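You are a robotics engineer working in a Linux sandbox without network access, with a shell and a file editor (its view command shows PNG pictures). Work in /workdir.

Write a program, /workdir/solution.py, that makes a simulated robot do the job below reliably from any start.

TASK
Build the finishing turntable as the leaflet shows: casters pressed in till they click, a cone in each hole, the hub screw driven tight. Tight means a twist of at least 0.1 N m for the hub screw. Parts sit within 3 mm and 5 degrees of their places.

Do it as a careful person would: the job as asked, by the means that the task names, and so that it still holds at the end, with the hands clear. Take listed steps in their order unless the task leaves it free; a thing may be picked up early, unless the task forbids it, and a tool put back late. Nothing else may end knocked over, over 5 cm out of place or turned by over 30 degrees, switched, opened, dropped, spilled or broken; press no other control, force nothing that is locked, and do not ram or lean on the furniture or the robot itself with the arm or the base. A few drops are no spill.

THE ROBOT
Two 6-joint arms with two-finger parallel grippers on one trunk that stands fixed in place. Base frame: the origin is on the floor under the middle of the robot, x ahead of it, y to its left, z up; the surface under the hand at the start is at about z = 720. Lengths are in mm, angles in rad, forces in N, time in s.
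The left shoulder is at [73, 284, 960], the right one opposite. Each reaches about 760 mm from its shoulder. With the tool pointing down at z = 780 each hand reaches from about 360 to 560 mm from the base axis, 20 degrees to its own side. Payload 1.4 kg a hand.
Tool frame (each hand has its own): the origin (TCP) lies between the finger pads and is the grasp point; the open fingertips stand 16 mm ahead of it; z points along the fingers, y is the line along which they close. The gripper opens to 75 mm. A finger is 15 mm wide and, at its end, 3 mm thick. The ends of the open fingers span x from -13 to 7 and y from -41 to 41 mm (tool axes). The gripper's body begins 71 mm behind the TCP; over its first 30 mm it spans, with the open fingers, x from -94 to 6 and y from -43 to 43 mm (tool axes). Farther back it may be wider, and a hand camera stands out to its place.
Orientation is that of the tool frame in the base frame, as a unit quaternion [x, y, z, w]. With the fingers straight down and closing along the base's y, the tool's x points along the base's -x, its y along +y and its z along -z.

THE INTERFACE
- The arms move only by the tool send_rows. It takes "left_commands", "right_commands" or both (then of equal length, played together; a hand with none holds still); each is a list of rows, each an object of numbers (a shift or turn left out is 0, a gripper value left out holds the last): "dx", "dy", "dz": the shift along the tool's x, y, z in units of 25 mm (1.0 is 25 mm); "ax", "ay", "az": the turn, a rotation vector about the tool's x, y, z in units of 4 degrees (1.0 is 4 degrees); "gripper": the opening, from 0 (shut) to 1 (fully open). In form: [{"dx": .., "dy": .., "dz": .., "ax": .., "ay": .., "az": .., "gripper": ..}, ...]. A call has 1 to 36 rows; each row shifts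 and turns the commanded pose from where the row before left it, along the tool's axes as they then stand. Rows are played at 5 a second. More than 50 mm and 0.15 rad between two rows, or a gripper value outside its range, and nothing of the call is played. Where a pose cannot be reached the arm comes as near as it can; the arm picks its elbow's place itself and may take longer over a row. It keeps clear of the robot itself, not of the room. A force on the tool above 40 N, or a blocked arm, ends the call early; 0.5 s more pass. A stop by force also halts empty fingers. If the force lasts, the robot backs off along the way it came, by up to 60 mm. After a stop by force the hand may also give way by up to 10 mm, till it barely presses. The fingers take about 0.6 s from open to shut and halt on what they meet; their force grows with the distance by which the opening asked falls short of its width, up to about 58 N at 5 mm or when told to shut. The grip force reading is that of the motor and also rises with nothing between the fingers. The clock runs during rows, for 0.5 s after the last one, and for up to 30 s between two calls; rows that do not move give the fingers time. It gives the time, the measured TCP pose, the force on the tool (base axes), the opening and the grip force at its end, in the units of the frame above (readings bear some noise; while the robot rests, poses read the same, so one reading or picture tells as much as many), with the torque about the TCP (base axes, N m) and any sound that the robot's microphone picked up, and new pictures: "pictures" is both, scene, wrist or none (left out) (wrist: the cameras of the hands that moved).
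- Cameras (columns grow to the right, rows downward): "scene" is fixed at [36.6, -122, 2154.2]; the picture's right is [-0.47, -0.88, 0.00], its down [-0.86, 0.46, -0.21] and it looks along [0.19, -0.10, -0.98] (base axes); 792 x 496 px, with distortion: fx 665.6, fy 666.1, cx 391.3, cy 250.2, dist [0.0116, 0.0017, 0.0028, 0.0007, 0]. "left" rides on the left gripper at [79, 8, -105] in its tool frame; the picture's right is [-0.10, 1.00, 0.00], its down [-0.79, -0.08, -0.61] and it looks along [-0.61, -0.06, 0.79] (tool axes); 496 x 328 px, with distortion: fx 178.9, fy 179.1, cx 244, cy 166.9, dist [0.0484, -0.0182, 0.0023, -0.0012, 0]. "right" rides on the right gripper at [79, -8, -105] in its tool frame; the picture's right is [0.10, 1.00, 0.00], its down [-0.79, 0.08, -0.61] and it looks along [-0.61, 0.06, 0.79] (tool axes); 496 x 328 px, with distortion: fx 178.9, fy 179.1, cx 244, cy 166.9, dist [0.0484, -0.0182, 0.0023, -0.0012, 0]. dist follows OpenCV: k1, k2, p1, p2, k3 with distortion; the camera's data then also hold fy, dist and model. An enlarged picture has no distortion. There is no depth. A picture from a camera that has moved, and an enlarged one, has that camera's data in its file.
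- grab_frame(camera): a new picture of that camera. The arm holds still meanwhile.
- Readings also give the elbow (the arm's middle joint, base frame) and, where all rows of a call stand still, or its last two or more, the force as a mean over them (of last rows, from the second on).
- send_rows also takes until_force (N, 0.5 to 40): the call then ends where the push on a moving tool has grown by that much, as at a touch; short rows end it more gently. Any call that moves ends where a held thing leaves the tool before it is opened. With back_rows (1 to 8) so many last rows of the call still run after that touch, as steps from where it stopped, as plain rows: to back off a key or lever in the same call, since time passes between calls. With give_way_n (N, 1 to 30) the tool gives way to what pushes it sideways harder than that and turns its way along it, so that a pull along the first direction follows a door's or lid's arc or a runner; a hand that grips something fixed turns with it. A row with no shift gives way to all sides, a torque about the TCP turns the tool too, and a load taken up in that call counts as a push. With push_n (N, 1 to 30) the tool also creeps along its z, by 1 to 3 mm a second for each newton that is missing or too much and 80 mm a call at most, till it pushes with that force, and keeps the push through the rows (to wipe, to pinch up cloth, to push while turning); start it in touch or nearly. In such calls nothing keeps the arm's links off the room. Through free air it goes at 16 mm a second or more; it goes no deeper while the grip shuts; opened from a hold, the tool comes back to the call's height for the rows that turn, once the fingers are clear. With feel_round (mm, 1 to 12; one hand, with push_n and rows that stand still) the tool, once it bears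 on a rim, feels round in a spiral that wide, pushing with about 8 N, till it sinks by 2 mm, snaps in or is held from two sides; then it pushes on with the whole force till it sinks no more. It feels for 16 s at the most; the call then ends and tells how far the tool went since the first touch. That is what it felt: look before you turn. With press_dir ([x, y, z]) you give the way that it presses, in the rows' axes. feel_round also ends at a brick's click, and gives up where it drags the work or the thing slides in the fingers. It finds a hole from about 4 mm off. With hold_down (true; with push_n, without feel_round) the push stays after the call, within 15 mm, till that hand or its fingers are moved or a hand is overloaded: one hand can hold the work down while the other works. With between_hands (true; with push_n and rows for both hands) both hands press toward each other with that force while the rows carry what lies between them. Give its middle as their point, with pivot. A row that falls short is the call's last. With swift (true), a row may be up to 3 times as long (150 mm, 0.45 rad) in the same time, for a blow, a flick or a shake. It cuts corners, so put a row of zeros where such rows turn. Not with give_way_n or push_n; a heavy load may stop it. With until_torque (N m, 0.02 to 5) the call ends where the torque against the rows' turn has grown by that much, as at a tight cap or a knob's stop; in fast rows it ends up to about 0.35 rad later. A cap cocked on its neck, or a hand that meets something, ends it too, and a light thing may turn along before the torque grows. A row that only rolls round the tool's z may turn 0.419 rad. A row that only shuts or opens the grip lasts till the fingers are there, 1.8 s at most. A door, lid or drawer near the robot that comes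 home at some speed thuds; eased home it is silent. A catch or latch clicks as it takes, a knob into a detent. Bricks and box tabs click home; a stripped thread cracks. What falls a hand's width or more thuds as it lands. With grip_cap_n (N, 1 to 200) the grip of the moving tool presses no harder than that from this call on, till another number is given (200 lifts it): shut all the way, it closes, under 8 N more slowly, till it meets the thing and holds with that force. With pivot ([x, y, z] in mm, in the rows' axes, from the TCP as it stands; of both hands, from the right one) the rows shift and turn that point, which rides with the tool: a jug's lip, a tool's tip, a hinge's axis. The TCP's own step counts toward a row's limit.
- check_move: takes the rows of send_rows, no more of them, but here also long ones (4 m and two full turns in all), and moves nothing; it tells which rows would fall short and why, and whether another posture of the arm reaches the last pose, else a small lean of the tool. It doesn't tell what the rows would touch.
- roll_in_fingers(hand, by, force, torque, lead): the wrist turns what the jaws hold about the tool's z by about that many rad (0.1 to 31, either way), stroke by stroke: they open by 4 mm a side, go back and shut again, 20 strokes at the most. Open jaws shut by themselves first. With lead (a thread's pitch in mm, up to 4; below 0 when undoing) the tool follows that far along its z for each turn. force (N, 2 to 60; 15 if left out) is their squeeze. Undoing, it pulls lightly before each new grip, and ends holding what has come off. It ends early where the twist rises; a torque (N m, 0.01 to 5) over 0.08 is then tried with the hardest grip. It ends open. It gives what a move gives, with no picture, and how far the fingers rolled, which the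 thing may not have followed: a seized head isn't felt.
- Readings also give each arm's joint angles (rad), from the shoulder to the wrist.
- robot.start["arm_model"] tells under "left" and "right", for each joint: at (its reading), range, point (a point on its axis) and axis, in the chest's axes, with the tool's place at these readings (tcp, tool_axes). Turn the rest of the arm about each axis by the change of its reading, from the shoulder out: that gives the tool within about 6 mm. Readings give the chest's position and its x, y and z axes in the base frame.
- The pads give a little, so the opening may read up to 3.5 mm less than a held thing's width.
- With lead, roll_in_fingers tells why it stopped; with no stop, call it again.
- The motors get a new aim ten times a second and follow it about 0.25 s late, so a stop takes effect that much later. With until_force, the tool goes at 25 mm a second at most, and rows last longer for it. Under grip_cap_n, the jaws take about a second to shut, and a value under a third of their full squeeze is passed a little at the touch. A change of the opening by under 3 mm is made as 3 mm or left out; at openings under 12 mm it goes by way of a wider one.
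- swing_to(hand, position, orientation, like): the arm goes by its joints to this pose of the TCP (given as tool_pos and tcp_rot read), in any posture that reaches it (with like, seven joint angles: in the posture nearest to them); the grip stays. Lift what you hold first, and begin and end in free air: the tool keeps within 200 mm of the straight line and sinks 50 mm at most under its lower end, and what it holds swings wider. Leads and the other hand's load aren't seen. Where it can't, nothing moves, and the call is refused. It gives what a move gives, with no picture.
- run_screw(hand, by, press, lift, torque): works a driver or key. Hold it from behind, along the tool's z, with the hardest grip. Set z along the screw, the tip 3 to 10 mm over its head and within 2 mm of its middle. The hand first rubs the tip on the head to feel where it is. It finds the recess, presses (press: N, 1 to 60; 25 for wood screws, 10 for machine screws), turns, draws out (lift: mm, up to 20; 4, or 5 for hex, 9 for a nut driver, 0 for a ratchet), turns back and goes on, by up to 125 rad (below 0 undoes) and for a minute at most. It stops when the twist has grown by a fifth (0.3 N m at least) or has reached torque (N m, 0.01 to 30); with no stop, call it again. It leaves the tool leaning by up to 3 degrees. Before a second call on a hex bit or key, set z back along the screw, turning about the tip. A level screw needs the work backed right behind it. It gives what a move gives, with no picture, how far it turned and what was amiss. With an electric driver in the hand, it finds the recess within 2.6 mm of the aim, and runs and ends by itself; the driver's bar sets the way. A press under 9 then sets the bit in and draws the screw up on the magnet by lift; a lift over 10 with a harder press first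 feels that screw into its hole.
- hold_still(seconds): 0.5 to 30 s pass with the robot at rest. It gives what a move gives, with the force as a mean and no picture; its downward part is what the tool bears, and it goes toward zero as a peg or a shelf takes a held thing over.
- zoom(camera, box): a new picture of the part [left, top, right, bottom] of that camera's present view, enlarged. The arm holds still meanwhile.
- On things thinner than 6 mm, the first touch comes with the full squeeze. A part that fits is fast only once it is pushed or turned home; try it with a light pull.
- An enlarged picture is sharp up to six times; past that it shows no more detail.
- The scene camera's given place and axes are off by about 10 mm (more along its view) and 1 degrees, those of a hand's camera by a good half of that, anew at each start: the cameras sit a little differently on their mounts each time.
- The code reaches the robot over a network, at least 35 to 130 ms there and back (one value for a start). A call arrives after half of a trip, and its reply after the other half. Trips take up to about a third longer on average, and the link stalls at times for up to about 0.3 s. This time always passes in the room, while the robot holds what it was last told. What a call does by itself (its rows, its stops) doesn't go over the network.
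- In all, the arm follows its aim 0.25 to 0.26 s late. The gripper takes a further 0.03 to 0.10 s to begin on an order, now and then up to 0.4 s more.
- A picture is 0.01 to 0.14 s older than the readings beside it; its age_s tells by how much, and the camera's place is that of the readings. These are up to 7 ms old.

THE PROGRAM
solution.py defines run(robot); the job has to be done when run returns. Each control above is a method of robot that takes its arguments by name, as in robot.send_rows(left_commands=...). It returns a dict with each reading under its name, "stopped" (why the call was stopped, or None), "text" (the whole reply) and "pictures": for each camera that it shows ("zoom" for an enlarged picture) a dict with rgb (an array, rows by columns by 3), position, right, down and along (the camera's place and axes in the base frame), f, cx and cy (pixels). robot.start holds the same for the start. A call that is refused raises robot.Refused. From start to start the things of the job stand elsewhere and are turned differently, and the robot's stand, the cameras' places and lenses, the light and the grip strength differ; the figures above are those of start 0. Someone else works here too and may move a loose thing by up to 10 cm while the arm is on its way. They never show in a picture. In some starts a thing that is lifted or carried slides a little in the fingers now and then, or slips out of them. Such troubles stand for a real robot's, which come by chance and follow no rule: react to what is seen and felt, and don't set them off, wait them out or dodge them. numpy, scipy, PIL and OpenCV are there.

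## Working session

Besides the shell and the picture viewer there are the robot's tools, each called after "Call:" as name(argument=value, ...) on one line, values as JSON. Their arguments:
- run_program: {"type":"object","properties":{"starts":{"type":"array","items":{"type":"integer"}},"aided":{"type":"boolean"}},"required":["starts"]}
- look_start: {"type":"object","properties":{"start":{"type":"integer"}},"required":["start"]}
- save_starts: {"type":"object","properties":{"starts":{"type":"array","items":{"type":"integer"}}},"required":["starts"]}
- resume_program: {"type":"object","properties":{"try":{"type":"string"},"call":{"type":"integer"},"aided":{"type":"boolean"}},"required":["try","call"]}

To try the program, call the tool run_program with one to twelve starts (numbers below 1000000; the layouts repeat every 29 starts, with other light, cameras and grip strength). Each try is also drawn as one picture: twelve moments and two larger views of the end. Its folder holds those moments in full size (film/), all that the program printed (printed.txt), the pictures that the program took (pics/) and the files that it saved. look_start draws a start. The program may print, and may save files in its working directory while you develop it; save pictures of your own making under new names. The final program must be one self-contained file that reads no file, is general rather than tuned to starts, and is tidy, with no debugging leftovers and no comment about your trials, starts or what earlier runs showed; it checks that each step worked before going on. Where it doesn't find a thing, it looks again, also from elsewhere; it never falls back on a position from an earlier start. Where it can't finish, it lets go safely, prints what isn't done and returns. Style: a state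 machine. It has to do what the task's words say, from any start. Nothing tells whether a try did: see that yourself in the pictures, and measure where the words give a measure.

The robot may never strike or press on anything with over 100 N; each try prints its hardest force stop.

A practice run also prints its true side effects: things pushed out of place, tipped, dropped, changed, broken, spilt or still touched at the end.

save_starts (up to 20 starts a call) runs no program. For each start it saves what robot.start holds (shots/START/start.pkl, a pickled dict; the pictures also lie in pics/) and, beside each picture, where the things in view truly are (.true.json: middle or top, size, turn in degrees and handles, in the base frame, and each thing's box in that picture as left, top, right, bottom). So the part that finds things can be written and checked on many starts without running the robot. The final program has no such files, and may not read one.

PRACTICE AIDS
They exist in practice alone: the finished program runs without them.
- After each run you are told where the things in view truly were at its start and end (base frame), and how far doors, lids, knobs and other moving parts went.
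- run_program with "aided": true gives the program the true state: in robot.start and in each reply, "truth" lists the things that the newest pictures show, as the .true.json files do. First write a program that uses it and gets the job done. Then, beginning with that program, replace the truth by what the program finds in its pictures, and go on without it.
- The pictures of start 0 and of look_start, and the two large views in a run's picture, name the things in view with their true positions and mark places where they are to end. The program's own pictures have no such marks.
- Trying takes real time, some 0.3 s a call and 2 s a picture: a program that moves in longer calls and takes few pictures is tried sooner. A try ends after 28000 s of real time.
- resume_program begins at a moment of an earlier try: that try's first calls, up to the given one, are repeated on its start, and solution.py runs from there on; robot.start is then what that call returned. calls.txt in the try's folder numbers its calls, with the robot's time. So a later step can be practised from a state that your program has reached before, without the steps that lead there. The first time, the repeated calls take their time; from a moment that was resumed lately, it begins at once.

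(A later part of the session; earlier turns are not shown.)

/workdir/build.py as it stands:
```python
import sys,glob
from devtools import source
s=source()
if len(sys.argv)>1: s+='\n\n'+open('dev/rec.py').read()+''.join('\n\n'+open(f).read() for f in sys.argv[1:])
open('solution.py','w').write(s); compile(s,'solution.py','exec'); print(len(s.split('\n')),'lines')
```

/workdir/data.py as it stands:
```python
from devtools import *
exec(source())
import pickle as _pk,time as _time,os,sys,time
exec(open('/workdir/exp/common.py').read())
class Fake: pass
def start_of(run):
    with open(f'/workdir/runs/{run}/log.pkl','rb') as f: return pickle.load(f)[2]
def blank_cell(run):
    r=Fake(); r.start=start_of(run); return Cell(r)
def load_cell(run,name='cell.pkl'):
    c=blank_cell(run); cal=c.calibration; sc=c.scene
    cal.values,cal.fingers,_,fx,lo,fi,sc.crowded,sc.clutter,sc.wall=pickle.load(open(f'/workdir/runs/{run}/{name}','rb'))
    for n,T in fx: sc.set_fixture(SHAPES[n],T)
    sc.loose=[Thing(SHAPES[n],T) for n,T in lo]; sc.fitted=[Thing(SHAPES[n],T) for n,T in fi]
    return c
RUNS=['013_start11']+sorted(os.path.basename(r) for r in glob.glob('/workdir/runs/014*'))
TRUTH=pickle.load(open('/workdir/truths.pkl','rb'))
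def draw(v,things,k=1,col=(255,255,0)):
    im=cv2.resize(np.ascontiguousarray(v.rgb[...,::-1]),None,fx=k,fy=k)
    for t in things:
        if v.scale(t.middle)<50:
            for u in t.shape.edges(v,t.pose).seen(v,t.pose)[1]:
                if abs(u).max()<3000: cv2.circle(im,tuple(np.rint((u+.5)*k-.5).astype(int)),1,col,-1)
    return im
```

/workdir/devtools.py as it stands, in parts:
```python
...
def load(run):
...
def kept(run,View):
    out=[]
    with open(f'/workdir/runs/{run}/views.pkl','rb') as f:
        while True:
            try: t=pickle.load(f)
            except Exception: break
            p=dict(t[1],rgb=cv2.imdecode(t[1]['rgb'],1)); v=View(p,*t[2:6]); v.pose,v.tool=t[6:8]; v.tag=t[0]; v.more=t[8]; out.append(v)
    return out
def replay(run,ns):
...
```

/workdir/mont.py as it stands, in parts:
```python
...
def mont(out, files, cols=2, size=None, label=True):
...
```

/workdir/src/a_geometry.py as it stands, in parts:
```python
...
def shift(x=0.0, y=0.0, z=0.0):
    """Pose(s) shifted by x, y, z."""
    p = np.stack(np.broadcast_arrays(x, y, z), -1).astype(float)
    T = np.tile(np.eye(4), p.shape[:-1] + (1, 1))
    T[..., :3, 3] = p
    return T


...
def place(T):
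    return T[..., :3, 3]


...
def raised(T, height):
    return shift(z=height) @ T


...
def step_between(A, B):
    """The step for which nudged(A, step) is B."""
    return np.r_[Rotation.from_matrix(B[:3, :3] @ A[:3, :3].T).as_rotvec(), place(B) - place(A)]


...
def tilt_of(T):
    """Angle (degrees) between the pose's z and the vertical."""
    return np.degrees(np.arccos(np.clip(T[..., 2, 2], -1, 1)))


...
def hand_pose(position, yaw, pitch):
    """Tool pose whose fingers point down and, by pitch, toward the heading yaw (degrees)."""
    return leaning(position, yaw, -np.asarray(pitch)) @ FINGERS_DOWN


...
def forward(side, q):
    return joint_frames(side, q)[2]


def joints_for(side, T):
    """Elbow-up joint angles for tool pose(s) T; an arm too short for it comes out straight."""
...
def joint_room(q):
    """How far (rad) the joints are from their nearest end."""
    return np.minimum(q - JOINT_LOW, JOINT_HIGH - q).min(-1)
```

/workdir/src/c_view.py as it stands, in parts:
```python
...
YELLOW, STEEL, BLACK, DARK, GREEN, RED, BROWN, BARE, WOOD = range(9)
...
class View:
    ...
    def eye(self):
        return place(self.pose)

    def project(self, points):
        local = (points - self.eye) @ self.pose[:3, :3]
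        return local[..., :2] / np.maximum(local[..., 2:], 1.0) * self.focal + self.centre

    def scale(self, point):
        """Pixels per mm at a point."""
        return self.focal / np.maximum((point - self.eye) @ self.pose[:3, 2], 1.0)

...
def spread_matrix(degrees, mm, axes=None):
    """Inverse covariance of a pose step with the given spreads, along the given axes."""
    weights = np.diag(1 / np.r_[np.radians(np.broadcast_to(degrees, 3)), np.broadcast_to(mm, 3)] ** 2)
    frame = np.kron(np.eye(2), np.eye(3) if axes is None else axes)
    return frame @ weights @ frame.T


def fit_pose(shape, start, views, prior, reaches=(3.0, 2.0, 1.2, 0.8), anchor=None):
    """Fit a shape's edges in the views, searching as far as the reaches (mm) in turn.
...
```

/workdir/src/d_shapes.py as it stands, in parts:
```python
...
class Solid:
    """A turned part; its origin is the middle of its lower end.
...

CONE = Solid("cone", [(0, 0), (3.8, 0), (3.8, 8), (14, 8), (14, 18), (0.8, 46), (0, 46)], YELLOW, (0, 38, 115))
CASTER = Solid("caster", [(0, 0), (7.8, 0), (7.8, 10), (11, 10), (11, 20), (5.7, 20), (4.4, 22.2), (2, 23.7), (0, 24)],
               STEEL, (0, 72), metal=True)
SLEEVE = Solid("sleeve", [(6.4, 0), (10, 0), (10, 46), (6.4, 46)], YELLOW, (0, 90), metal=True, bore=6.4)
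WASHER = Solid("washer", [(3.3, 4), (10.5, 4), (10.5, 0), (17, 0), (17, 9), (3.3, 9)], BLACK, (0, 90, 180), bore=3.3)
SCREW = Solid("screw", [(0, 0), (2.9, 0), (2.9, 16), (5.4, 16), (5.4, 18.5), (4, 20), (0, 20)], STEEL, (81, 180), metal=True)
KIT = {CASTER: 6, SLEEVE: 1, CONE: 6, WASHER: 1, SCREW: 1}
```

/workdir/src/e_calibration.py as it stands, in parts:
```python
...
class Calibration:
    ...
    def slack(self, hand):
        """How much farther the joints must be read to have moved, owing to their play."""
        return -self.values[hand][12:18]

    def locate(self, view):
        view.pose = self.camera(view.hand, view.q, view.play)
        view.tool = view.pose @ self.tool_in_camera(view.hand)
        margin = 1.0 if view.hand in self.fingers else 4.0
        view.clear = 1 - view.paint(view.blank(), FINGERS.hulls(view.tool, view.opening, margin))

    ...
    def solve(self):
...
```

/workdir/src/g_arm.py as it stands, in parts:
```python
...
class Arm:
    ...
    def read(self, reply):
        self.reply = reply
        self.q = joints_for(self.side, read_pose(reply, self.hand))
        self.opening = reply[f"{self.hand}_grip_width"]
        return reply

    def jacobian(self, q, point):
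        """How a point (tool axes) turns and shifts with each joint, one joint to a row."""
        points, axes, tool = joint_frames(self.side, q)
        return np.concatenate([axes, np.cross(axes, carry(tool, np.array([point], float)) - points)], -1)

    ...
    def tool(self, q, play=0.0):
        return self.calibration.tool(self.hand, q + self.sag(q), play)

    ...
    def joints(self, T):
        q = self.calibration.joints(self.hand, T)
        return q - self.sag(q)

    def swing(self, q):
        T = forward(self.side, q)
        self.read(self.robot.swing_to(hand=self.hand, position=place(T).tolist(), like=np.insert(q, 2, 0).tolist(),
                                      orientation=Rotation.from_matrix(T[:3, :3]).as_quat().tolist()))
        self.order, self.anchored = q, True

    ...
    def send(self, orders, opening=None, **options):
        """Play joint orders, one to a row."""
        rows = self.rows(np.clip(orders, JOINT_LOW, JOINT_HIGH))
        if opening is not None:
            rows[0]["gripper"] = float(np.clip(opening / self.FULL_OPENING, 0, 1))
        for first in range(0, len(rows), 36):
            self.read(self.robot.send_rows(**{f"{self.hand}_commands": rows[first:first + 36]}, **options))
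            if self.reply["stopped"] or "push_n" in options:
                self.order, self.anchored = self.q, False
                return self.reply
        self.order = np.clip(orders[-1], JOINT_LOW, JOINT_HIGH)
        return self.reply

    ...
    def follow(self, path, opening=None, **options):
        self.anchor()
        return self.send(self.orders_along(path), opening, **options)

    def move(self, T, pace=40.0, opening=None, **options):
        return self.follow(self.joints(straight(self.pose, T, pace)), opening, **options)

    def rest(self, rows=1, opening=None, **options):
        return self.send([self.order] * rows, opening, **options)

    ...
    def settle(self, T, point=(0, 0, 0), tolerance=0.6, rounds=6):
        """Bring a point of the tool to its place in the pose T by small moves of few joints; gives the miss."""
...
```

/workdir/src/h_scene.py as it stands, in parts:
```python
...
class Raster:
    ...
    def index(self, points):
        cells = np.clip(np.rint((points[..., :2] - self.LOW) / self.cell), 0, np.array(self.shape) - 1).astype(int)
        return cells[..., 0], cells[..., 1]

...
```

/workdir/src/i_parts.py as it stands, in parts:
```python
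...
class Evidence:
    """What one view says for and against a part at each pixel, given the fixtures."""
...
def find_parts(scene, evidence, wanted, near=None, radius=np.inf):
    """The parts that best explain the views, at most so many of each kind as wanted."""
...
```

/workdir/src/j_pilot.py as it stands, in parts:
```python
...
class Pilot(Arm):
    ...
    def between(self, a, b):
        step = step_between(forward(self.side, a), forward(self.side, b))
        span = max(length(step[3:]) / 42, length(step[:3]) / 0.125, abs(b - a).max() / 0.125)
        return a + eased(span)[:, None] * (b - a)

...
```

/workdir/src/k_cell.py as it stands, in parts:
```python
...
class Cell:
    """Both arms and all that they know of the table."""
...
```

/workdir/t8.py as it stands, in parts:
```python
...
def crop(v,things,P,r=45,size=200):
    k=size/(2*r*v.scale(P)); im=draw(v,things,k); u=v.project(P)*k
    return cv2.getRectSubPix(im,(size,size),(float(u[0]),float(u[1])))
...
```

View /workdir/view/a.png

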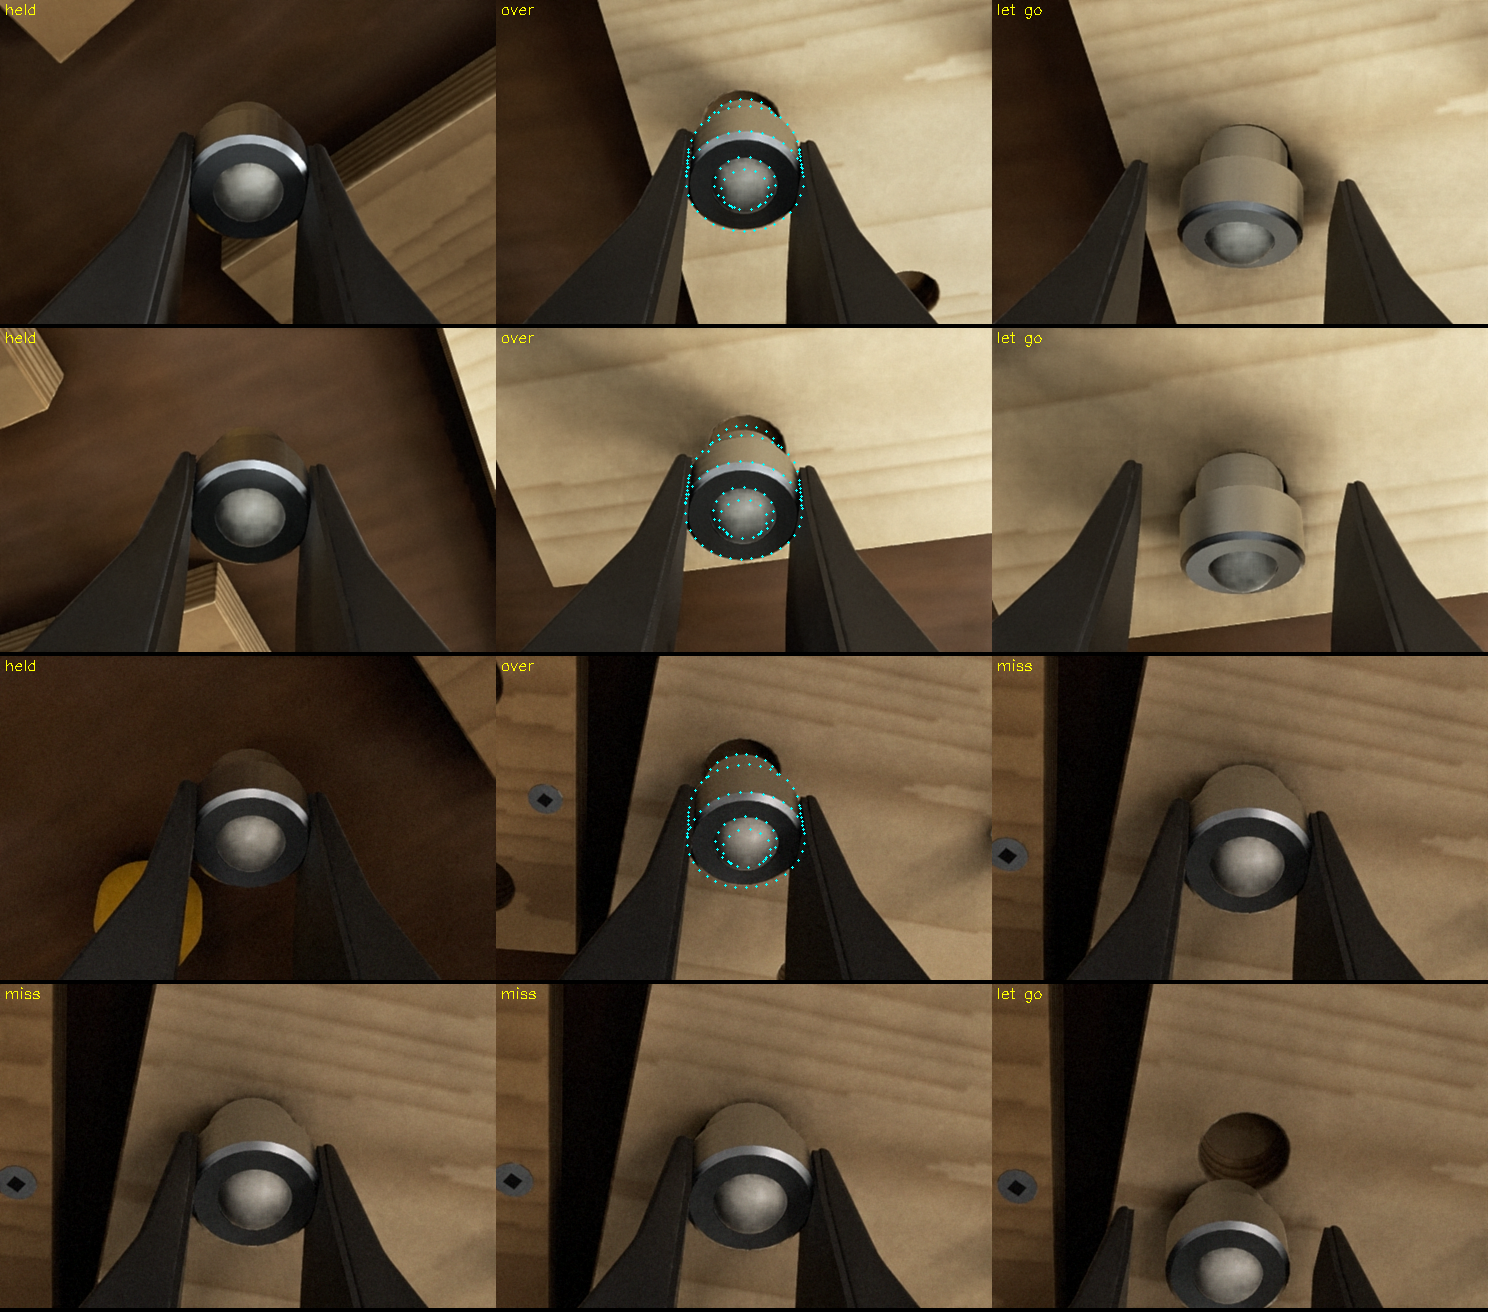

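```bash
cd /workdir && python - <<'E'
from data import *
np.set_printoptions(precision=1,suppress=True,linewidth=220,formatter={'float':lambda x:f'{x:5.1f}'})
last=None;n=0
for i,h,o,q,pq,r,k in replay('015_start17',globals()):
    rows=k.get(h+'_commands',[])
    if 86<i<150 and last is not None:
        print(i,len(rows),'t%.1f'%r['time_s'],'gap0',1e3*(last-pq),'do',1e3*(o-last),'dq',1e3*(q-pq)) if abs(q-pq).max()<0.03 else print(i,'big',len(rows),'gap',1e3*(o-q))
    last=o
E
```

```text
87 big 5 gap [  9.0  38.1  18.0 -38.0  13.6   8.2]
88 1 t139.7 gap0 [  9.0  38.1  18.0 -38.0  13.6   8.2] do [  0.0   0.0   0.0   0.0   0.0   0.0] dq [  0.0   0.0   0.0   0.0   0.0   0.0]
89 5 t141.3 gap0 [  9.0  38.1  18.0 -38.0  13.6   8.2] do [  0.0  29.2  11.2 -36.1   0.1   0.2] dq [  1.0   1.7   0.3  -2.1   1.9   1.1]
90 5 t143.0 gap0 [  8.0  65.6  28.9 -71.9  11.8   7.3] do [  0.0  29.2  11.2 -36.1  -0.1   0.2] dq [  1.3   2.3  -1.8   1.1   4.1   1.4]
91 big 5 gap [  6.6 107.7  49.2 -101.4   7.1   4.7]
92 5 t146.2 gap0 [  6.6 107.7  49.2 -101.4   7.1   4.7] do [  0.0  29.8  11.5 -32.1  -0.5   0.3] dq [  0.1   1.7   0.8  -0.5   0.2   0.1]
93 3 t147.5 gap0 [  6.6 135.7  60.0 -133.0   6.4   5.0] do [ -6.6 -135.7 -60.0 133.0  -6.4  -5.0] dq [ -1.6  -6.6  -2.4   5.1  -2.2  -1.7]
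94 2 t148.5 gap0 [  1.6   6.6   2.4  -5.1   2.2   1.7] do [  0.0   0.0   0.0   0.0   0.0   0.0] dq [  0.8  -1.0   1.4  -2.6   1.8   0.8]
96 big 4 gap [  0.6 -22.4 -15.9  16.6   0.6   0.6]
97 big 7 gap [ -5.8  22.5   3.8 -14.1  -4.5  10.9]
99 big 4 gap [  5.7  25.4  10.5 -24.6 -14.8 -11.2]
100 3 t155.8 gap0 [  5.7  25.4  10.5 -24.6 -14.8 -11.2] do [ -0.0   7.3   0.0 -19.4   0.0 -18.9] dq [ -0.3   8.5   1.9 -26.3  -2.5 -16.9]
101 3 t157.1 gap0 [  6.0  24.2   8.5 -17.7 -12.2 -13.1] do [ -0.0  -0.0   1.0   0.0   0.0  -9.5] dq [  0.3   0.6   1.2  -3.0  -4.1 -11.9]
102 big 3 gap [  4.7 -25.6  10.8 -14.2  14.2  10.0]
103 3 t159.5 gap0 [  4.7 -25.6  10.8 -14.2  14.2  10.0] do [  0.0  -7.9   3.3   0.0   8.7   0.0] dq [ -0.2  -5.6   2.0  -0.7   1.3  -0.2]
104 3 t160.8 gap0 [  4.9 -28.0  12.1 -13.5  21.6  10.2] do [  0.0  -0.0   0.0  -0.0   6.7   0.0] dq [  0.3   0.4   0.3  -0.5  10.2   0.4]
106 3 t162.4 gap0 [  4.6 -28.4  11.8 -13.0  18.1   9.8] do [  0.0  -0.0   0.0  -0.0   0.0   0.0] dq [  0.3  -3.2   5.1  -4.2   1.6   0.3]
107 big 4 gap [  5.9 -24.4 -14.4  17.7  10.3  10.3]
109 big 13 gap [  6.0  24.3  14.2 -25.9 -13.7   7.9]
111 big 4 gap [  8.2  31.8   4.0 -17.7  15.8  10.5]
112 3 t170.2 gap0 [  8.2  31.8   4.0 -17.7  15.8  10.5] do [  0.0   4.5   0.0 -12.2   4.7   0.0] dq [  0.3   8.8  -0.3 -10.4   4.0   0.3]
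113 3 t171.4 gap0 [  7.9  27.5   4.3 -19.6  16.4  10.2] do [ -0.0 -52.8  -0.0  -1.8   0.0 -28.7] dq [  0.7  -6.2   7.9  -7.8   2.2  -7.3]
114 3 t172.6 gap0 [  7.1 -19.2  -3.5 -13.6  14.2 -11.2] do [  0.0  -5.5   0.0  -1.3   0.0   0.0] dq [  1.4  -1.1   1.3  -4.2   2.1  -0.6]
115 3 t173.9 gap0 [  5.7 -23.6  -4.8 -10.8  12.2 -10.6] do [ -0.0  -4.4   0.0   0.0   0.0  -5.1] dq [ -0.0  -3.2   1.3  -8.2   0.2  -2.2]
116 3 t175.1 gap0 [  5.7 -24.8  -6.1  -2.6  12.0 -13.6] do [ -0.0  -2.5   0.0  23.6   0.0  -0.0] dq [  0.2   1.2  -2.6  11.3  -0.2   0.4]
117 3 t176.3 gap0 [  5.5 -28.6  -3.6   9.7  12.1 -13.9] do [  0.0  -2.4  -0.0   2.8   0.0  -4.2] dq [  0.1   0.5  -1.3   0.7   0.1 -10.0]
120 3 t177.9 gap0 [  5.4 -31.4  -2.3  11.8  12.1  -8.1] do [  0.0  -2.0   0.0   7.0   0.0   0.0] dq [ -0.3  -4.5   2.0  10.5  -2.1  -2.2]
121 3 t179.1 gap0 [  5.7 -28.9  -4.3   8.4  14.1  -6.0] do [ -0.0  -0.0  -0.0 -24.5   0.0  -0.0] dq [  0.3  -2.6   3.3  -6.7   2.0   2.2]
122 3 t180.4 gap0 [  5.4 -26.3  -7.6  -9.5  12.1  -8.2] do [  0.0  -0.0   0.0  -3.4   0.0   0.0] dq [  0.0   0.3  -1.0   0.7  -0.0   0.0]
123 3 t181.6 gap0 [  5.4 -26.6  -6.6 -13.5  12.1  -8.2] do [ -0.0  -0.0   0.0  -3.0   0.0  -0.0] dq [  0.4   1.5  -2.5   1.0   0.0  -1.5]
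124 3 t182.8 gap0 [  4.9 -28.1  -4.1 -17.6  12.1  -6.6] do [  0.0   0.0   0.0  -1.9   0.0   0.0] dq [  0.0   0.3  -1.0   0.7  -0.0   0.0]
125 3 t184.1 gap0 [  4.9 -28.4  -3.1 -20.2  12.1  -6.7] do [ -0.0   0.0  -0.0  -1.6   0.0  -0.0] dq [  0.2   0.1  -1.0   0.9  -0.0   0.2]
126 big 5 gap [-10.4  49.3 -28.4   5.4 -16.0 -12.2]
127 1 t186.5 gap0 [-10.4  49.3 -28.4   5.4 -16.0 -12.2] do [  0.0   0.0   0.0   0.0   0.0   0.0] dq [ -0.0   2.6  -4.2   3.6  -0.0   0.0]
128 5 t188.2 gap0 [-10.3  46.7 -24.2   1.8 -16.0 -12.2] do [ -0.0  33.0  12.7 -34.1   0.1   0.7] dq [ -1.9  14.1 -23.0  16.8  -3.8  -5.9]
129 5 t189.8 gap0 [ -8.4  65.5  11.5 -49.1 -12.1  -5.6] do [  0.0  33.0  12.6 -35.4   0.4   0.6] dq [ -1.0   0.3   1.6  -1.9  -3.9  -1.1]
130 5 t191.4 gap0 [ -7.5  98.3  22.5 -82.6  -7.8  -3.9] do [ -0.0  33.0  12.6 -35.4   0.9   0.5] dq [ -0.6   1.6   0.7  -2.2  -0.0   1.4]
131 5 t193.1 gap0 [ -6.9 129.8  34.4 -115.8  -6.9  -4.8] do [ -0.0  33.0  12.6 -35.4   0.9   0.5] dq [ -0.3   5.2  -4.8  -0.4   0.0  -0.3]
132 3 t194.3 gap0 [ -6.6 157.6  51.8 -150.8  -6.0  -4.0] do [  6.6 -157.6 -51.8 150.8   6.0   4.0] dq [  2.3  -8.7   3.2   1.5  -0.1   0.3]
133 2 t195.5 gap0 [ -2.3   8.7  -3.2  -1.5   0.1  -0.3] do [  0.0   0.0   0.0   0.0   0.0   0.0] dq [  0.0   0.0   0.0   0.0   0.0   0.0]
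135 big 4 gap [ -2.9 -24.6 -18.3  11.1   0.1  -0.9]
136 big 28 gap [ -4.4  31.3   6.0 -19.8   1.7  -8.2]
138 big 5 gap [  9.1  25.7  11.3 -22.2 -14.8  13.4]
139 3 t207.5 gap0 [  9.1  25.7  11.3 -22.2 -14.8  13.4] do [  0.0   7.2  -0.0 -14.2   0.0   2.8] dq [  0.5   0.8   5.4 -24.6  -4.2   6.6]
140 3 t208.8 gap0 [  8.6  32.1   5.9 -11.8 -10.6   9.6] do [  0.0   3.6   0.0  28.8  -0.0 -45.9] dq [  0.0   4.0   0.5   4.2   0.9 -23.2]
141 3 t210.0 gap0 [  8.6  31.7   5.4  12.8 -11.5 -13.1] do [  0.0   0.0   0.0   3.0   0.0   0.0] dq [  0.1  -1.6   5.2   3.6  -0.2  -1.7]
142 3 t211.2 gap0 [  8.5  33.3   0.2  12.1 -11.2 -11.4] do [ -0.0   0.0  -0.0 -30.6   0.0  -0.0] dq [ -0.6   9.9  -4.9   0.4  -1.3  -0.6]
143 3 t212.5 gap0 [  9.1  23.4   5.1 -18.9  -9.9 -10.9] do [  0.0 -54.0  -0.0  -4.1   0.0   0.0] dq [  1.6  -3.9   2.0  -8.1   0.9  -0.2]
144 3 t213.7 gap0 [  7.5 -26.8   3.1 -14.9 -10.8 -10.7] do [  0.0  -8.7  -0.0   0.0   0.0 -11.2] dq [  1.0  -1.5   1.9  -1.5   1.7  -6.2]
146 3 t215.3 gap0 [  6.5 -34.0   1.2 -13.4 -12.6 -15.7] do [  0.0   0.0   0.0   0.0   0.0   0.0] dq [  0.1   1.8  -5.2   4.4  -1.7  -1.7]
147 big 4 gap [  8.4 -33.7  -8.3  13.9  -8.9  12.8]
149 big 28 gap [  7.6  32.0  -1.9 -14.6  -3.5   8.4]
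```

```bash
cd /workdir && cat > exp/e11.py <<'E'
def go(robot):
    c=Cell(robot); rng=np.random.default_rng(0); out=[]
    a=c.arms['right']; a.swing(a.parked)
    envs={'f10':np.array([1,-1,1,-1,.85,-.7,.55,-.4,.25,0,0]),'f6':np.array([.6,-1,.85,-.7,.5,-.3,0,0]),
          's12':np.array([1,1,-1,-1,.8,.8,-.6,-.6,.4,.4,-.2,0,0])}
    for P in ([330,-300,830],[500,-150,830]):
        q0=joints_for(-1,hand_pose(P,0,0)); a.follow(a.between(a.q,q0))
        for name,amp in (('f10',1.5),('f10',2.2),('f10',3.2),('f6',2.2),('f6',3.2),('s12',1.5),('s12',2.2)):
            E=[];Q=[]
            for k in range(9):
                q=joints_for(-1,hand_pose(P+rng.normal(0,1.2,3),0,0))
                a.send(q+np.outer(envs[name],amp*a.LAG*[1,1,-1,1,1,1])); E.append(step_between(forward(-1,q),forward(-1,a.q))); Q.append(a.q-q)
            E=np.array(E)[1:]; Q=np.array(Q)[1:]*1e3
            print(P,name,amp,'mean',E[:,3:].mean(0),'std',E[:,3:].std(0),'q mean',Q.mean(0).round(),'std',Q.std(0).round(1),a.reply['stopped'])
E
python build.py exp/common.py exp/e11.py
```

```text
1674 lines
```

Call:
run_program(starts=[11,17], aided=true)

```text
start 11: the program ran to its end; ended at 385 s after 129 calls; force stops 0; side effects: tt tool power is still touched; picture: runs/016_start11/film.png
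truly, at the start (base frame, mm): turntable base middle [518.0, 102.0, 753.0], turned -179.0 degrees; bronze sleeve middle [250.0, 181.0, 743.0], turned -91.0 degrees; turntable platter middle [438.0, 353.0, 734.0], turned -50.0 degrees; hub washer middle [254.0, 380.0, 735.0], turned -127.0 degrees; painting cone middle [307.0, 84.0, 743.0], turned -165.0 degrees; painting cone middle [390.0, 113.0, 743.0], turned 27.0 degrees; painting cone middle [381.0, -5.0, 743.0], turned -177.0 degrees; painting cone middle [406.0, -326.0, 743.0], turned 118.0 degrees; painting cone middle [492.0, -261.0, 743.0], turned -24.0 degrees; painting cone middle [396.0, -144.0, 743.0], turned -22.0 degrees; ball caster middle [438.0, -33.0, 732.0], turned -40.0 degrees; ball caster middle [343.0, -289.0, 732.0], turned -66.0 degrees; ball caster middle [363.0, 181.0, 732.0], turned -22.0 degrees; ball caster middle [241.0, 37.0, 732.0], turned -123.0 degrees; ball caster middle [571.0, -247.0, 732.0], turned -123.0 degrees; ball caster middle [247.0, -297.0, 732.0], turned 132.0 degrees
truly, at the end (base frame, mm): turntable base middle [518.0, 102.0, 753.0], turned -179.0 degrees; bronze sleeve middle [250.0, 181.0, 743.0], turned -91.0 degrees; turntable platter middle [438.0, 353.0, 734.0], turned -50.0 degrees; hub washer middle [254.0, 380.0, 735.0], turned -127.0 degrees; painting cone middle [307.0, 84.0, 743.0], turned -165.0 degrees; painting cone middle [390.0, 113.0, 743.0], turned 27.0 degrees; painting cone middle [381.0, -5.0, 743.0], turned -177.0 degrees; painting cone middle [406.0, -326.0, 743.0], turned 118.0 degrees; painting cone middle [492.0, -261.0, 743.0], turned -24.0 degrees; painting cone middle [396.0, -144.0, 743.0], turned -22.0 degrees; ball caster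 middle [438.0, -33.0, 732.0], turned -40.0 degrees; ball caster middle [343.0, -289.0, 732.0], turned -66.0 degrees; ball caster middle [363.0, 181.0, 732.0], turned -22.0 degrees; ball caster middle [241.0, 37.0, 732.0], turned -123.0 degrees; ball caster middle [571.0, -247.0, 732.0], turned -123.0 degrees; ball caster middle [247.0, -297.0, 732.0], turned 132.0 degrees

start 17: the program ran to its end; ended at 270 s after 129 calls; force stops 0; side effects: none; picture: runs/016_start17/film.png
truly, at the start (base frame, mm): turntable base middle [440.0, -305.0, 753.0], turned -88.0 degrees; bronze sleeve middle [226.0, -106.0, 743.0], turned -77.0 degrees; turntable platter middle [483.0, -27.0, 734.0], turned -111.0 degrees; hub washer middle [236.0, -18.0, 724.0], turned -32.0 degrees; painting cone middle [637.0, -608.0, 743.0], turned -16.0 degrees; painting cone middle [211.0, -555.0, 730.0], turned -82.0 degrees; painting cone middle [612.0, -672.0, 743.0], turned -37.0 degrees; painting cone middle [346.0, -679.0, 743.0], turned 176.0 degrees; painting cone middle [427.0, -691.0, 743.0], turned -29.0 degrees; painting cone middle [305.0, -433.0, 743.0], turned 91.0 degrees; ball caster middle [519.0, -452.0, 732.0], turned 90.0 degrees; ball caster middle [303.0, -239.0, 732.0], turned 15.0 degrees; ball caster middle [275.0, -669.0, 732.0], turned -130.0 degrees; ball caster middle [258.0, -381.0, 732.0], turned -157.0 degrees; ball caster middle [390.0, -606.0, 732.0], turned 92.0 degrees; ball caster middle [380.0, -435.0, 732.0], turned -162.0 degrees
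truly, at the end (base frame, mm): turntable base middle [440.0, -305.0, 753.0], turned -88.0 degrees; bronze sleeve middle [226.0, -106.0, 743.0], turned -77.0 degrees; turntable platter middle [483.0, -27.0, 734.0], turned -111.0 degrees; hub washer middle [236.0, -18.0, 724.0], turned -32.0 degrees; painting cone middle [637.0, -608.0, 743.0], turned -16.0 degrees; painting cone middle [211.0, -555.0, 730.0], turned -82.0 degrees; painting cone middle [612.0, -672.0, 743.0], turned -37.0 degrees; painting cone middle [346.0, -679.0, 743.0], turned 176.0 degrees; painting cone middle [427.0, -691.0, 743.0], turned -29.0 degrees; painting cone middle [305.0, -433.0, 743.0], turned 91.0 degrees; ball caster middle [519.0, -452.0, 732.0], turned 90.0 degrees; ball caster middle [303.0, -239.0, 732.0], turned 15.0 degrees; ball caster middle [275.0, -669.0, 732.0], turned -130.0 degrees; ball caster middle [258.0, -381.0, 732.0], turned -157.0 degrees; ball caster middle [390.0, -606.0, 732.0], turned 92.0 degrees; ball caster middle [380.0, -435.0, 732.0], turned -162.0 degrees
```

```bash
cd /workdir && for r in 016_start11 016_start17; do sed 's/  */ /g' runs/$r/out.txt; echo; done
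```

```text
[330, -300, 830] f10 1.5 mean [-2.27 0.28 -1.42] std [1.23 0.55 0.79] q mean [-0. 6. 1. 5. -2. 1.] std [1.8 3.9 5.2 2.4 0.9 2.1] None
[330, -300, 830] f10 2.2 mean [-0.74 -0.36 -0.88] std [0.93 0.46 0.36] q mean [ 0. 6. -2. 4. 3. 1.] std [1.6 1.3 2.7 1.3 1. 2.2] None
[330, -300, 830] f10 3.2 mean [1.01 0.21 1.56] std [0.53 0.23 0.48] q mean [ 2. -4. -3. 2. 3. 3.] std [1. 1.3 2.7 2.1 0.9 1.6] None
[330, -300, 830] f6 2.2 mean [0.5 0.59 0.31] std [1.05 0.42 0.86] q mean [ 3. -1. -1. -0. 2. 5.] std [1.3 2.7 3.9 2.7 0. 1.7] None
[330, -300, 830] f6 3.2 mean [0.38 0.61 1.57] std [0.61 0.31 0.68] q mean [ 3. -7. 1. 1. 3. 6.] std [0.8 2. 3.3 2.9 1.3 1.2] None
[330, -300, 830] s12 1.5 mean [-1.24 0.48 -0.8 ] std [0.66 0.35 0.69] q mean [2. 4. 0. 3. 3. 9.] std [1.4 1.8 2.3 2. 1. 1.9] None
[330, -300, 830] s12 2.2 mean [ 0.36 -0.06 1.13] std [0.91 0.19 0.72] q mean [ 1. -4. -1. 1. 4. 6.] std [0.6 2.4 2.3 1.3 0.9 1.5] None
[500, -150, 830] f10 1.5 mean [ 0.96 -28.05 10.13] std [4.67 1.29 1.81] q mean [-45. -8. -21. 58. 45. 25.] std [ 3.9 7.4 10.8 13.5 3.5 5.9] None
[500, -150, 830] f10 2.2 mean [ 4.13 -23.81 1.3 ] std [2.75 1.33 2.79] q mean [-37. 9. -20. 31. 50. 33.] std [ 3.2 3.3 10. 7.7 1.9 1.4] None
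[500, -150, 830] f10 3.2 mean [ 2.39 -23.97 3.15] std [0.73 1.39 0.74] q mean [-36. 5. -20. 40. 51. 32.] std [2.1 4.1 7.6 7.5 3.2 3.2] None
[500, -150, 830] f6 2.2 mean [ -1.28 -22.87 2.17] std [1.24 0.69 1.48] q mean [-33. 2. -8. 42. 45. 27.] std [1.4 3.3 5.6 6.2 0.5 1.2] None
[500, -150, 830] f6 3.2 mean [-13.12 -14.7 1.51] std [4.13 3.8 0.92] q mean [-14. 7. -6. 73. 24. 4.] std [ 7.5 3.3 5.4 10.5 10.7 9.3] None
[500, -150, 830] s12 1.5 mean [-15.64 -7.99 -0.03] std [1.01 1.72 2.12] q mean [-3. 12. -8. 74. 8. -3.] std [ 2.3 6.2 10.4 8.4 3.5 1.3] None
[500, -150, 830] s12 2.2 mean [-14.76 -4.9 -2.19] std [0.72 0.85 1.09] q mean [-0. 15. -6. 63. -0. -3.] std [1.4 4.1 7.2 7. 0.8 2.1] None

[330, -300, 830] f10 1.5 mean [-2.39 -0.29 -1.77] std [1.43 0.38 0.8 ] q mean [0. 4. 4. 1. 2. 0.] std [1.2 4.1 6.1 2.9 0.7 1.4] None
[330, -300, 830] f10 2.2 mean [-1.49 -0.43 -0.9 ] std [1.54 0.39 0.86] q mean [1. 4. 0. 4. 4. 1.] std [1.4 1.1 4.7 2.1 0.7 1.1] None
[330, -300, 830] f10 3.2 mean [0.47 0.34 1.86] std [0.37 0.34 0.46] q mean [ 2. -6. -1. 3. 3. 3.] std [1.4 1.5 1.4 1.3 0.9 1.6] None
[330, -300, 830] f6 2.2 mean [0.79 0.65 0.7 ] std [1.16 0.42 0.67] q mean [ 3. -2. -1. -0. 2. 5.] std [1.2 2.2 4. 2.7 0.9 2.2] None
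[330, -300, 830] f6 3.2 mean [0.61 0.8 2.1 ] std [0.7 0.23 0.63] q mean [ 4. -8. 0. 2. 3. 6.] std [1.1 2.1 2.2 1.6 1.7 1.3] None
[330, -300, 830] s12 1.5 mean [-1.36 0.31 -0.81] std [0.91 0.4 0.46] q mean [ 1. 4. -0. 4. 1. 7.] std [1.6 1.7 3.1 1. 1.3 0.9] None
[330, -300, 830] s12 2.2 mean [-0.9 0.19 -0.15] std [0.71 0.21 0.89] q mean [1. 1. 1. 3. 2. 7.] std [0.8 2.7 1.8 2.1 1.6 2. ] None
[500, -150, 830] f10 1.5 mean [ -5.42 -17.72 6.16] std [0.81 1.15 1.45] q mean [-33. -80. 128. -52. -4. -28.] std [ 2. 8. 11.4 4.8 0.9 2.8] None
[500, -150, 830] f10 2.2 mean [ -4.75 -16.6 4.23] std [1.8 1.66 1.47] q mean [-30. -67. 112. -45. -0. -22.] std [ 3. 14.9 28.3 14.1 0.6 3.1] None
[500, -150, 830] f10 3.2 mean [ -4.24 -16.66 3.6 ] std [0.87 1.8 0.58] q mean [-30. -63. 107. -44. 0. -24.] std [ 3.6 5.9 12.6 6.8 0. 3.6] None
[500, -150, 830] f6 2.2 mean [ -4.26 -16.86 3.42] std [1.06 0.78 1.26] q mean [-28. -57. 96. -35. 7. -18.] std [ 1.6 8. 14.7 7.6 0. 1.9] None
[500, -150, 830] f6 3.2 mean [ -4.24 -16.24 1.99] std [1.79 0.87 0.55] q mean [-27. -56. 101. -41. 8. -17.] std [ 2.2 12. 24. 12. 0.6 2.2] None
[500, -150, 830] s12 1.5 mean [ -4.6 -15.84 1.97] std [1.36 0.87 0.87] q mean [-25. -56. 101. -40. 9. -16.] std [ 1.5 11. 19.6 8.9 0. 2. ] None
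[500, -150, 830] s12 2.2 mean [ -4.78 -16.53 1.84] std [1.01 1.11 0.94] q mean [-27. -59. 106. -43. 9. -18.] std [ 2.4 7.1 12.9 6.3 0. 2.4] None
```

```bash
cd /workdir && python - <<'E'
from t8 import *
ims=[]
want=[('014_start9','caster',1),('014_start14','caster',1),('014_start2','sleeve',1),('014_start18','sleeve',1),('014_start25','washer',1),('014_start17','cone',1),('014_start9','cone',1),('014_start4','cone',1)]
for run,name,_ in want:
    c=load_cell(run)
    V=[v for v in kept(run,View) if v.tag=='close' and v.more['name']==name and v.more['tilt']>5]
    for v in V: c.calibration.locate(v)
    v=max(V,key=lambda v:v.scale(v.more['at'])); im=crop(v,[],v.more['at'],27,380).astype(float); ims.append((255*(im/np.percentile(im,99.5))**.7).clip(0,255).astype(np.uint8))
mont('view/a.png',ims,4,(380,380))
E
```

```text
(no output)
```

View /workdir/view/a.png

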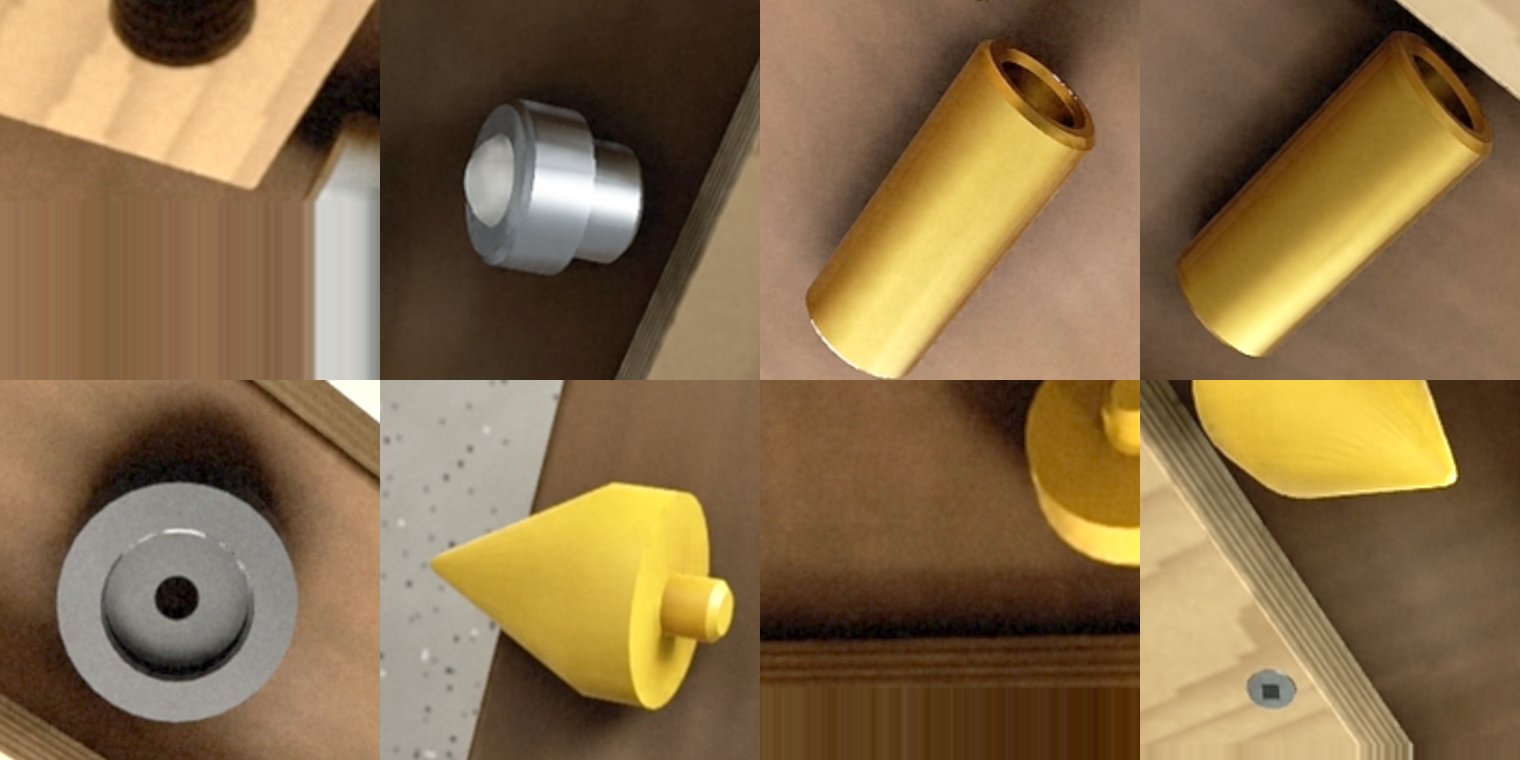

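```bash
cd /workdir && cat > t10.py <<'E'
from t8 import *
class Light(Solid):
    def _spread_probes(s,b): pass
def tune(make,p,data,steps=(.4,.2,.1)):
    p=dict(p)
    def score(p,update=False):
        s=Light('x',make(**p),0,(0,)); tot=0
        for d in data:
            f=fit_pose(s,d[1],[d[0]],spread_matrix(3,3),(1.5,.8,.5) if update else (.7,.5)); tot+=f.support
            if update: d[1]=f.pose
        return tot/len(data)
    for st in steps:
        for _ in range(2):
            score(p,True); best=score(p)
            for k in p:
                for sg in (st,-st):
                    q=dict(p); q[k]=round(p[k]+sg,2); sc=score(q)
                    if sc>best+1e-4: best,p=sc,q; break
        print(round(best,3),p,flush=True)
    return p
def close(name,shape,least=3.5):
    out=[]
    for run in RUNS:
        c=load_cell(run)
        for v in kept(run,View):
            if v.tag=='close' and v.more['name']==name:
                c.calibration.locate(v); P=v.more['at']; u=v.project(P); m=26*v.scale(P)
                if v.scale(P)<least or (u<m).any() or (u>v.size-m).any(): continue
                ps=find_parts(c.scene,[Evidence(v,c.scene)],{shape:1},P,30)
                if ps and abs(tilt_of(ps[0].pose)-v.more['tilt'])<5: out.append([v,ps[0].pose])
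    print(name,len(out),[int(tilt_of(d[1])) for d in out]); return out
if __name__=='__main__':
  if sys.argv[1]=='a':
    data=close('caster',CASTER,3)
    for run in ('015_start17','015_start11'):
        c=load_cell(run)
        for v in [v for v in kept(run,View) if v.tag=='over'][:4]: c.calibration.locate(v); data.append([v,v.tool@v.more['held']])
    tune(lambda c0,rs,hs,c1,hb,rb:[(0,0),(rs-c0,0),(rs,c0),(rs,hs),(11,hs),(11,hb-c1),(11-c1,hb),(rb,hb),(rb*.72,22.4),(2,23.7),(0,24)],dict(c0=1,rs=7.8,hs=10,c1=1,hb=20,rb=6.2),data)
    tune(lambda c0,c1,rb:[(rb+c1,0),(10-c0,0),(10,c0),(10,46-c0),(10-c0,46),(rb+c1,46),(rb,46-c1),(rb,c1)],dict(c0=1,c1=.6,rb=6.4),close('sleeve',SLEEVE,3))
  else:
    tune(lambda c0,rs,hs,hb,rt:[(0,0),(rs-c0,0),(rs,c0),(rs,hs),(14,hs),(14,hb),(rt,45.6),(0,46)],dict(c0=.8,rs=3.8,hs=8,hb=18,rt=1),close('cone',CONE,3))
    tune(lambda c0,c1,c2,rb,rr,hr:[(rb,hr),(rr,hr),(rr,c2),(rr+c2,0),(17,0),(17,9-c0),(17-c0,9),(rb+c1,9),(rb,9-c1)],dict(c0=1,c1=.6,c2=.5,rb=3.3,rr=10.5,hr=4),close('washer',WASHER,3))
E
(timeout 560 python t10.py a > view/a.txt 2>&1 &); timeout 560 python t10.py b; sleep 5; cat view/a.txt
```

```text
cone 13 [0, 0, 114, 0, 0, 0, 0, 0, 0, 114, 0, 0, 0]
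0.799 {'c0': 0.8, 'rs': 3.8, 'hs': 8, 'hb': 17.6, 'rt': 1}
0.815 {'c0': 1.0, 'rs': 4.0, 'hs': 7.8, 'hb': 17.6, 'rt': 1}
0.816 {'c0': 1.1, 'rs': 4.0, 'hs': 7.9, 'hb': 17.7, 'rt': 1}
washer 9 [41, 0, 0, 0, 0, 0, 179, 0, 0]
0.781 {'c0': 1, 'c1': 0.6, 'c2': 0.5, 'rb': 3.3, 'rr': 10.5, 'hr': 3.6}
0.792 {'c0': 1, 'c1': 0.8, 'c2': 0.7, 'rb': 3.3, 'rr': 10.1, 'hr': 3.6}
0.798 {'c0': 1, 'c1': 0.8, 'c2': 0.9, 'rb': 3.2, 'rr': 10.1, 'hr': 3.6}
caster 11 [0, 72, 0, 0, 0, 0, 0, 0, 0, 0, 0]
0.716 {'c0': 1, 'rs': 7.8, 'hs': 10, 'c1': 1, 'hb': 20, 'rb': 6.2}
0.721 {'c0': 1.4, 'rs': 8.0, 'hs': 10, 'c1': 1, 'hb': 19.8, 'rb': 6.2}
0.723 {'c0': 1.2, 'rs': 8.0, 'hs': 9.9, 'c1': 1, 'hb': 19.8, 'rb': 6.1}
sleeve 3 [0, 90, 0]
0.742 {'c0': 1, 'c1': 1.0, 'rb': 6.4}
0.774 {'c0': 1.2, 'c1': 1.0, 'rb': 6.2}
0.786 {'c0': 1.1, 'c1': 1.1, 'rb': 6.2}
```

```bash
cd /workdir && python - <<'E'
p='src/d_shapes.py'; s=open(p).read()
a=s.index('CONE = Solid('); b=s.index('SCREW = Solid(')
s=s[:a]+'''CONE = Solid("cone", [(0, 0), (2.9, 0), (3.9, 1), (3.9, 8), (14, 8), (14, 17.8), (1, 45.6), (0, 46)], YELLOW, (0, 38, 115))
CASTER = Solid("caster", [(0, 0), (6.7, 0), (7.9, 1.2), (7.9, 10), (11, 10), (11, 19), (10, 20), (6.2, 20), (4.5, 22.4),
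                          (2, 23.7), (0, 24)], STEEL, (0, 72), metal=True)
SLEEVE = Solid("sleeve", [(7.2, 0), (9, 0), (10, 1), (10, 45), (9, 46), (7.2, 46), (6.2, 45), (6.2, 1)],
               YELLOW, (0, 90), metal=True, bore=6.2)
WASHER = Solid("washer", [(3.3, 3.6), (10.2, 3.6), (10.2, 0.8), (11, 0), (17, 0), (17, 8), (16, 9), (4.1, 9), (3.3, 8.2)],
               BLACK, (0, 90, 180), bore=3.3)
'''+s[b:]
open(p,'w').write(s)
E
python - <<'E'
import sys; sys.path.insert(0,'/workdir')
from data import *
for run,i in (('015_start17',239),('015_start11',188)):
    L=load(run)
    for n,k,r in L[i-3:i+2]:
        h='left' if 'left_commands' in k else 'right'; print(run,n,r.get(h+'_tool_pos'),r.get(h+'_contact_force'),'snap' in r['text'],[x for x in r if not x.startswith(('left','right'))] if 'snap' in r['text'] else '')
E
cat > exp/e12.py <<'E'
def stroke(a,T,rounds,back,tag):
    q=a.joints(T); sense=np.sign(a.joints(raised(T,-5))-q); sense[[0,4,5]]=1
    rate=abs(a.joints(raised(T,-5))-q)/5; b=np.maximum(rate*back,[.004,.006,.006,.012,.012,.012]); fix=np.zeros(6); out=[]
    for k in range(rounds):
        lag=a.LAG+a.calibration.slack(a.hand)
        O=[q+fix-sense*(b+lag)]*2+[q+fix+sense*(lag-b*f) for f in(1,.6,.25,0,0,0,0)]
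        a.send(O); miss=step_between(a.pose,T); out.append(miss[3:].copy())
        J=a.jacobian(a.q,(0,0,0))*a.CARE; fix+=(1 if k==0 else .7)*np.linalg.solve(J@J.T+900*np.eye(6),J@(miss*a.CARE))
    return np.array(out)
def go(robot):
    c=Cell(robot); rng=np.random.default_rng(0)
    for a in c.arms.values(): a.swing(a.parked)
    a=c.arms['left']
    for P,yaw,pitch in (([330,300,850],0,0),([470,150,850],-20,5),([400,60,850],-60,0),([420,380,850],60,-25)):
        T0=hand_pose(P,yaw,pitch); print(P,'room',joint_room(a.joints(T0)))
        for mode in ('A','B4','B8'):
            E=[];D=[]
            for k in range(4):
                T=shift(*rng.normal(0,3,3))@T0; a.follow(a.between(a.q,a.joints(raised(T,25))))
                if mode=='A':
                    a.move(T,15); a.rest(2); e=[]
                    for j in range(4): e.append(step_between(a.pose,T)[3:]); a.settle(T,tolerance=0.1,rounds=1)
                    E.append(e)
                else: E.append(stroke(a,T,4,int(mode[1]),mode))
                p=a.pose; a.send(a.order+np.outer([.3,.6,1,1,1],a.joints(raised(p,-3))-a.joints(p))) if mode!='A' else (a.move(raised(p,-3),2),a.rest(2)); D.append(place(a.pose)-place(p))
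            E=np.array(E); print('  ',mode,'lateral rms by round',np.sqrt((E[...,:2]**2).sum(-1).mean(0)),'z',np.sqrt((E[...,2]**2).mean(0)),'descent',np.mean(D,0),np.std(D,0))
E
python build.py exp/common.py exp/e12.py
```

```text
015_start17 send_rows [382.6, -276.4, 755.6] [0.3, 0.6, 22.0] False 
015_start17 send_rows [382.5, -276.4, 755.1] [-1.2, 1.0, 28.6] False 
015_start17 send_rows [382.4, -275.4, 756.8] [-0.1, -0.3, 3.5] False 
015_start17 send_rows [382.3, -275.4, 756.9] [1.5, -0.5, 0.2] True ['stopped', 'text', 'time_s', 'chest position', 'chest axes', 'heard', 'truth', 'pictures']
015_start17 zoom None None False 
015_start11 send_rows [449.5, 95.7, 754.2] [-3.3, 1.9, 19.5] False 
015_start11 send_rows [449.3, 96.0, 753.1] [-2.7, 1.9, 26.1] False 
015_start11 send_rows [449.6, 96.1, 758.0] [-1.2, 0.1, 3.1] False 
015_start11 send_rows [450.2, 96.4, 758.2] [0.0, 0.3, 1.8] True ['stopped', 'text', 'time_s', 'chest position', 'chest axes', 'heard', 'truth', 'pictures']
015_start11 zoom None None False 
1688 lines
```

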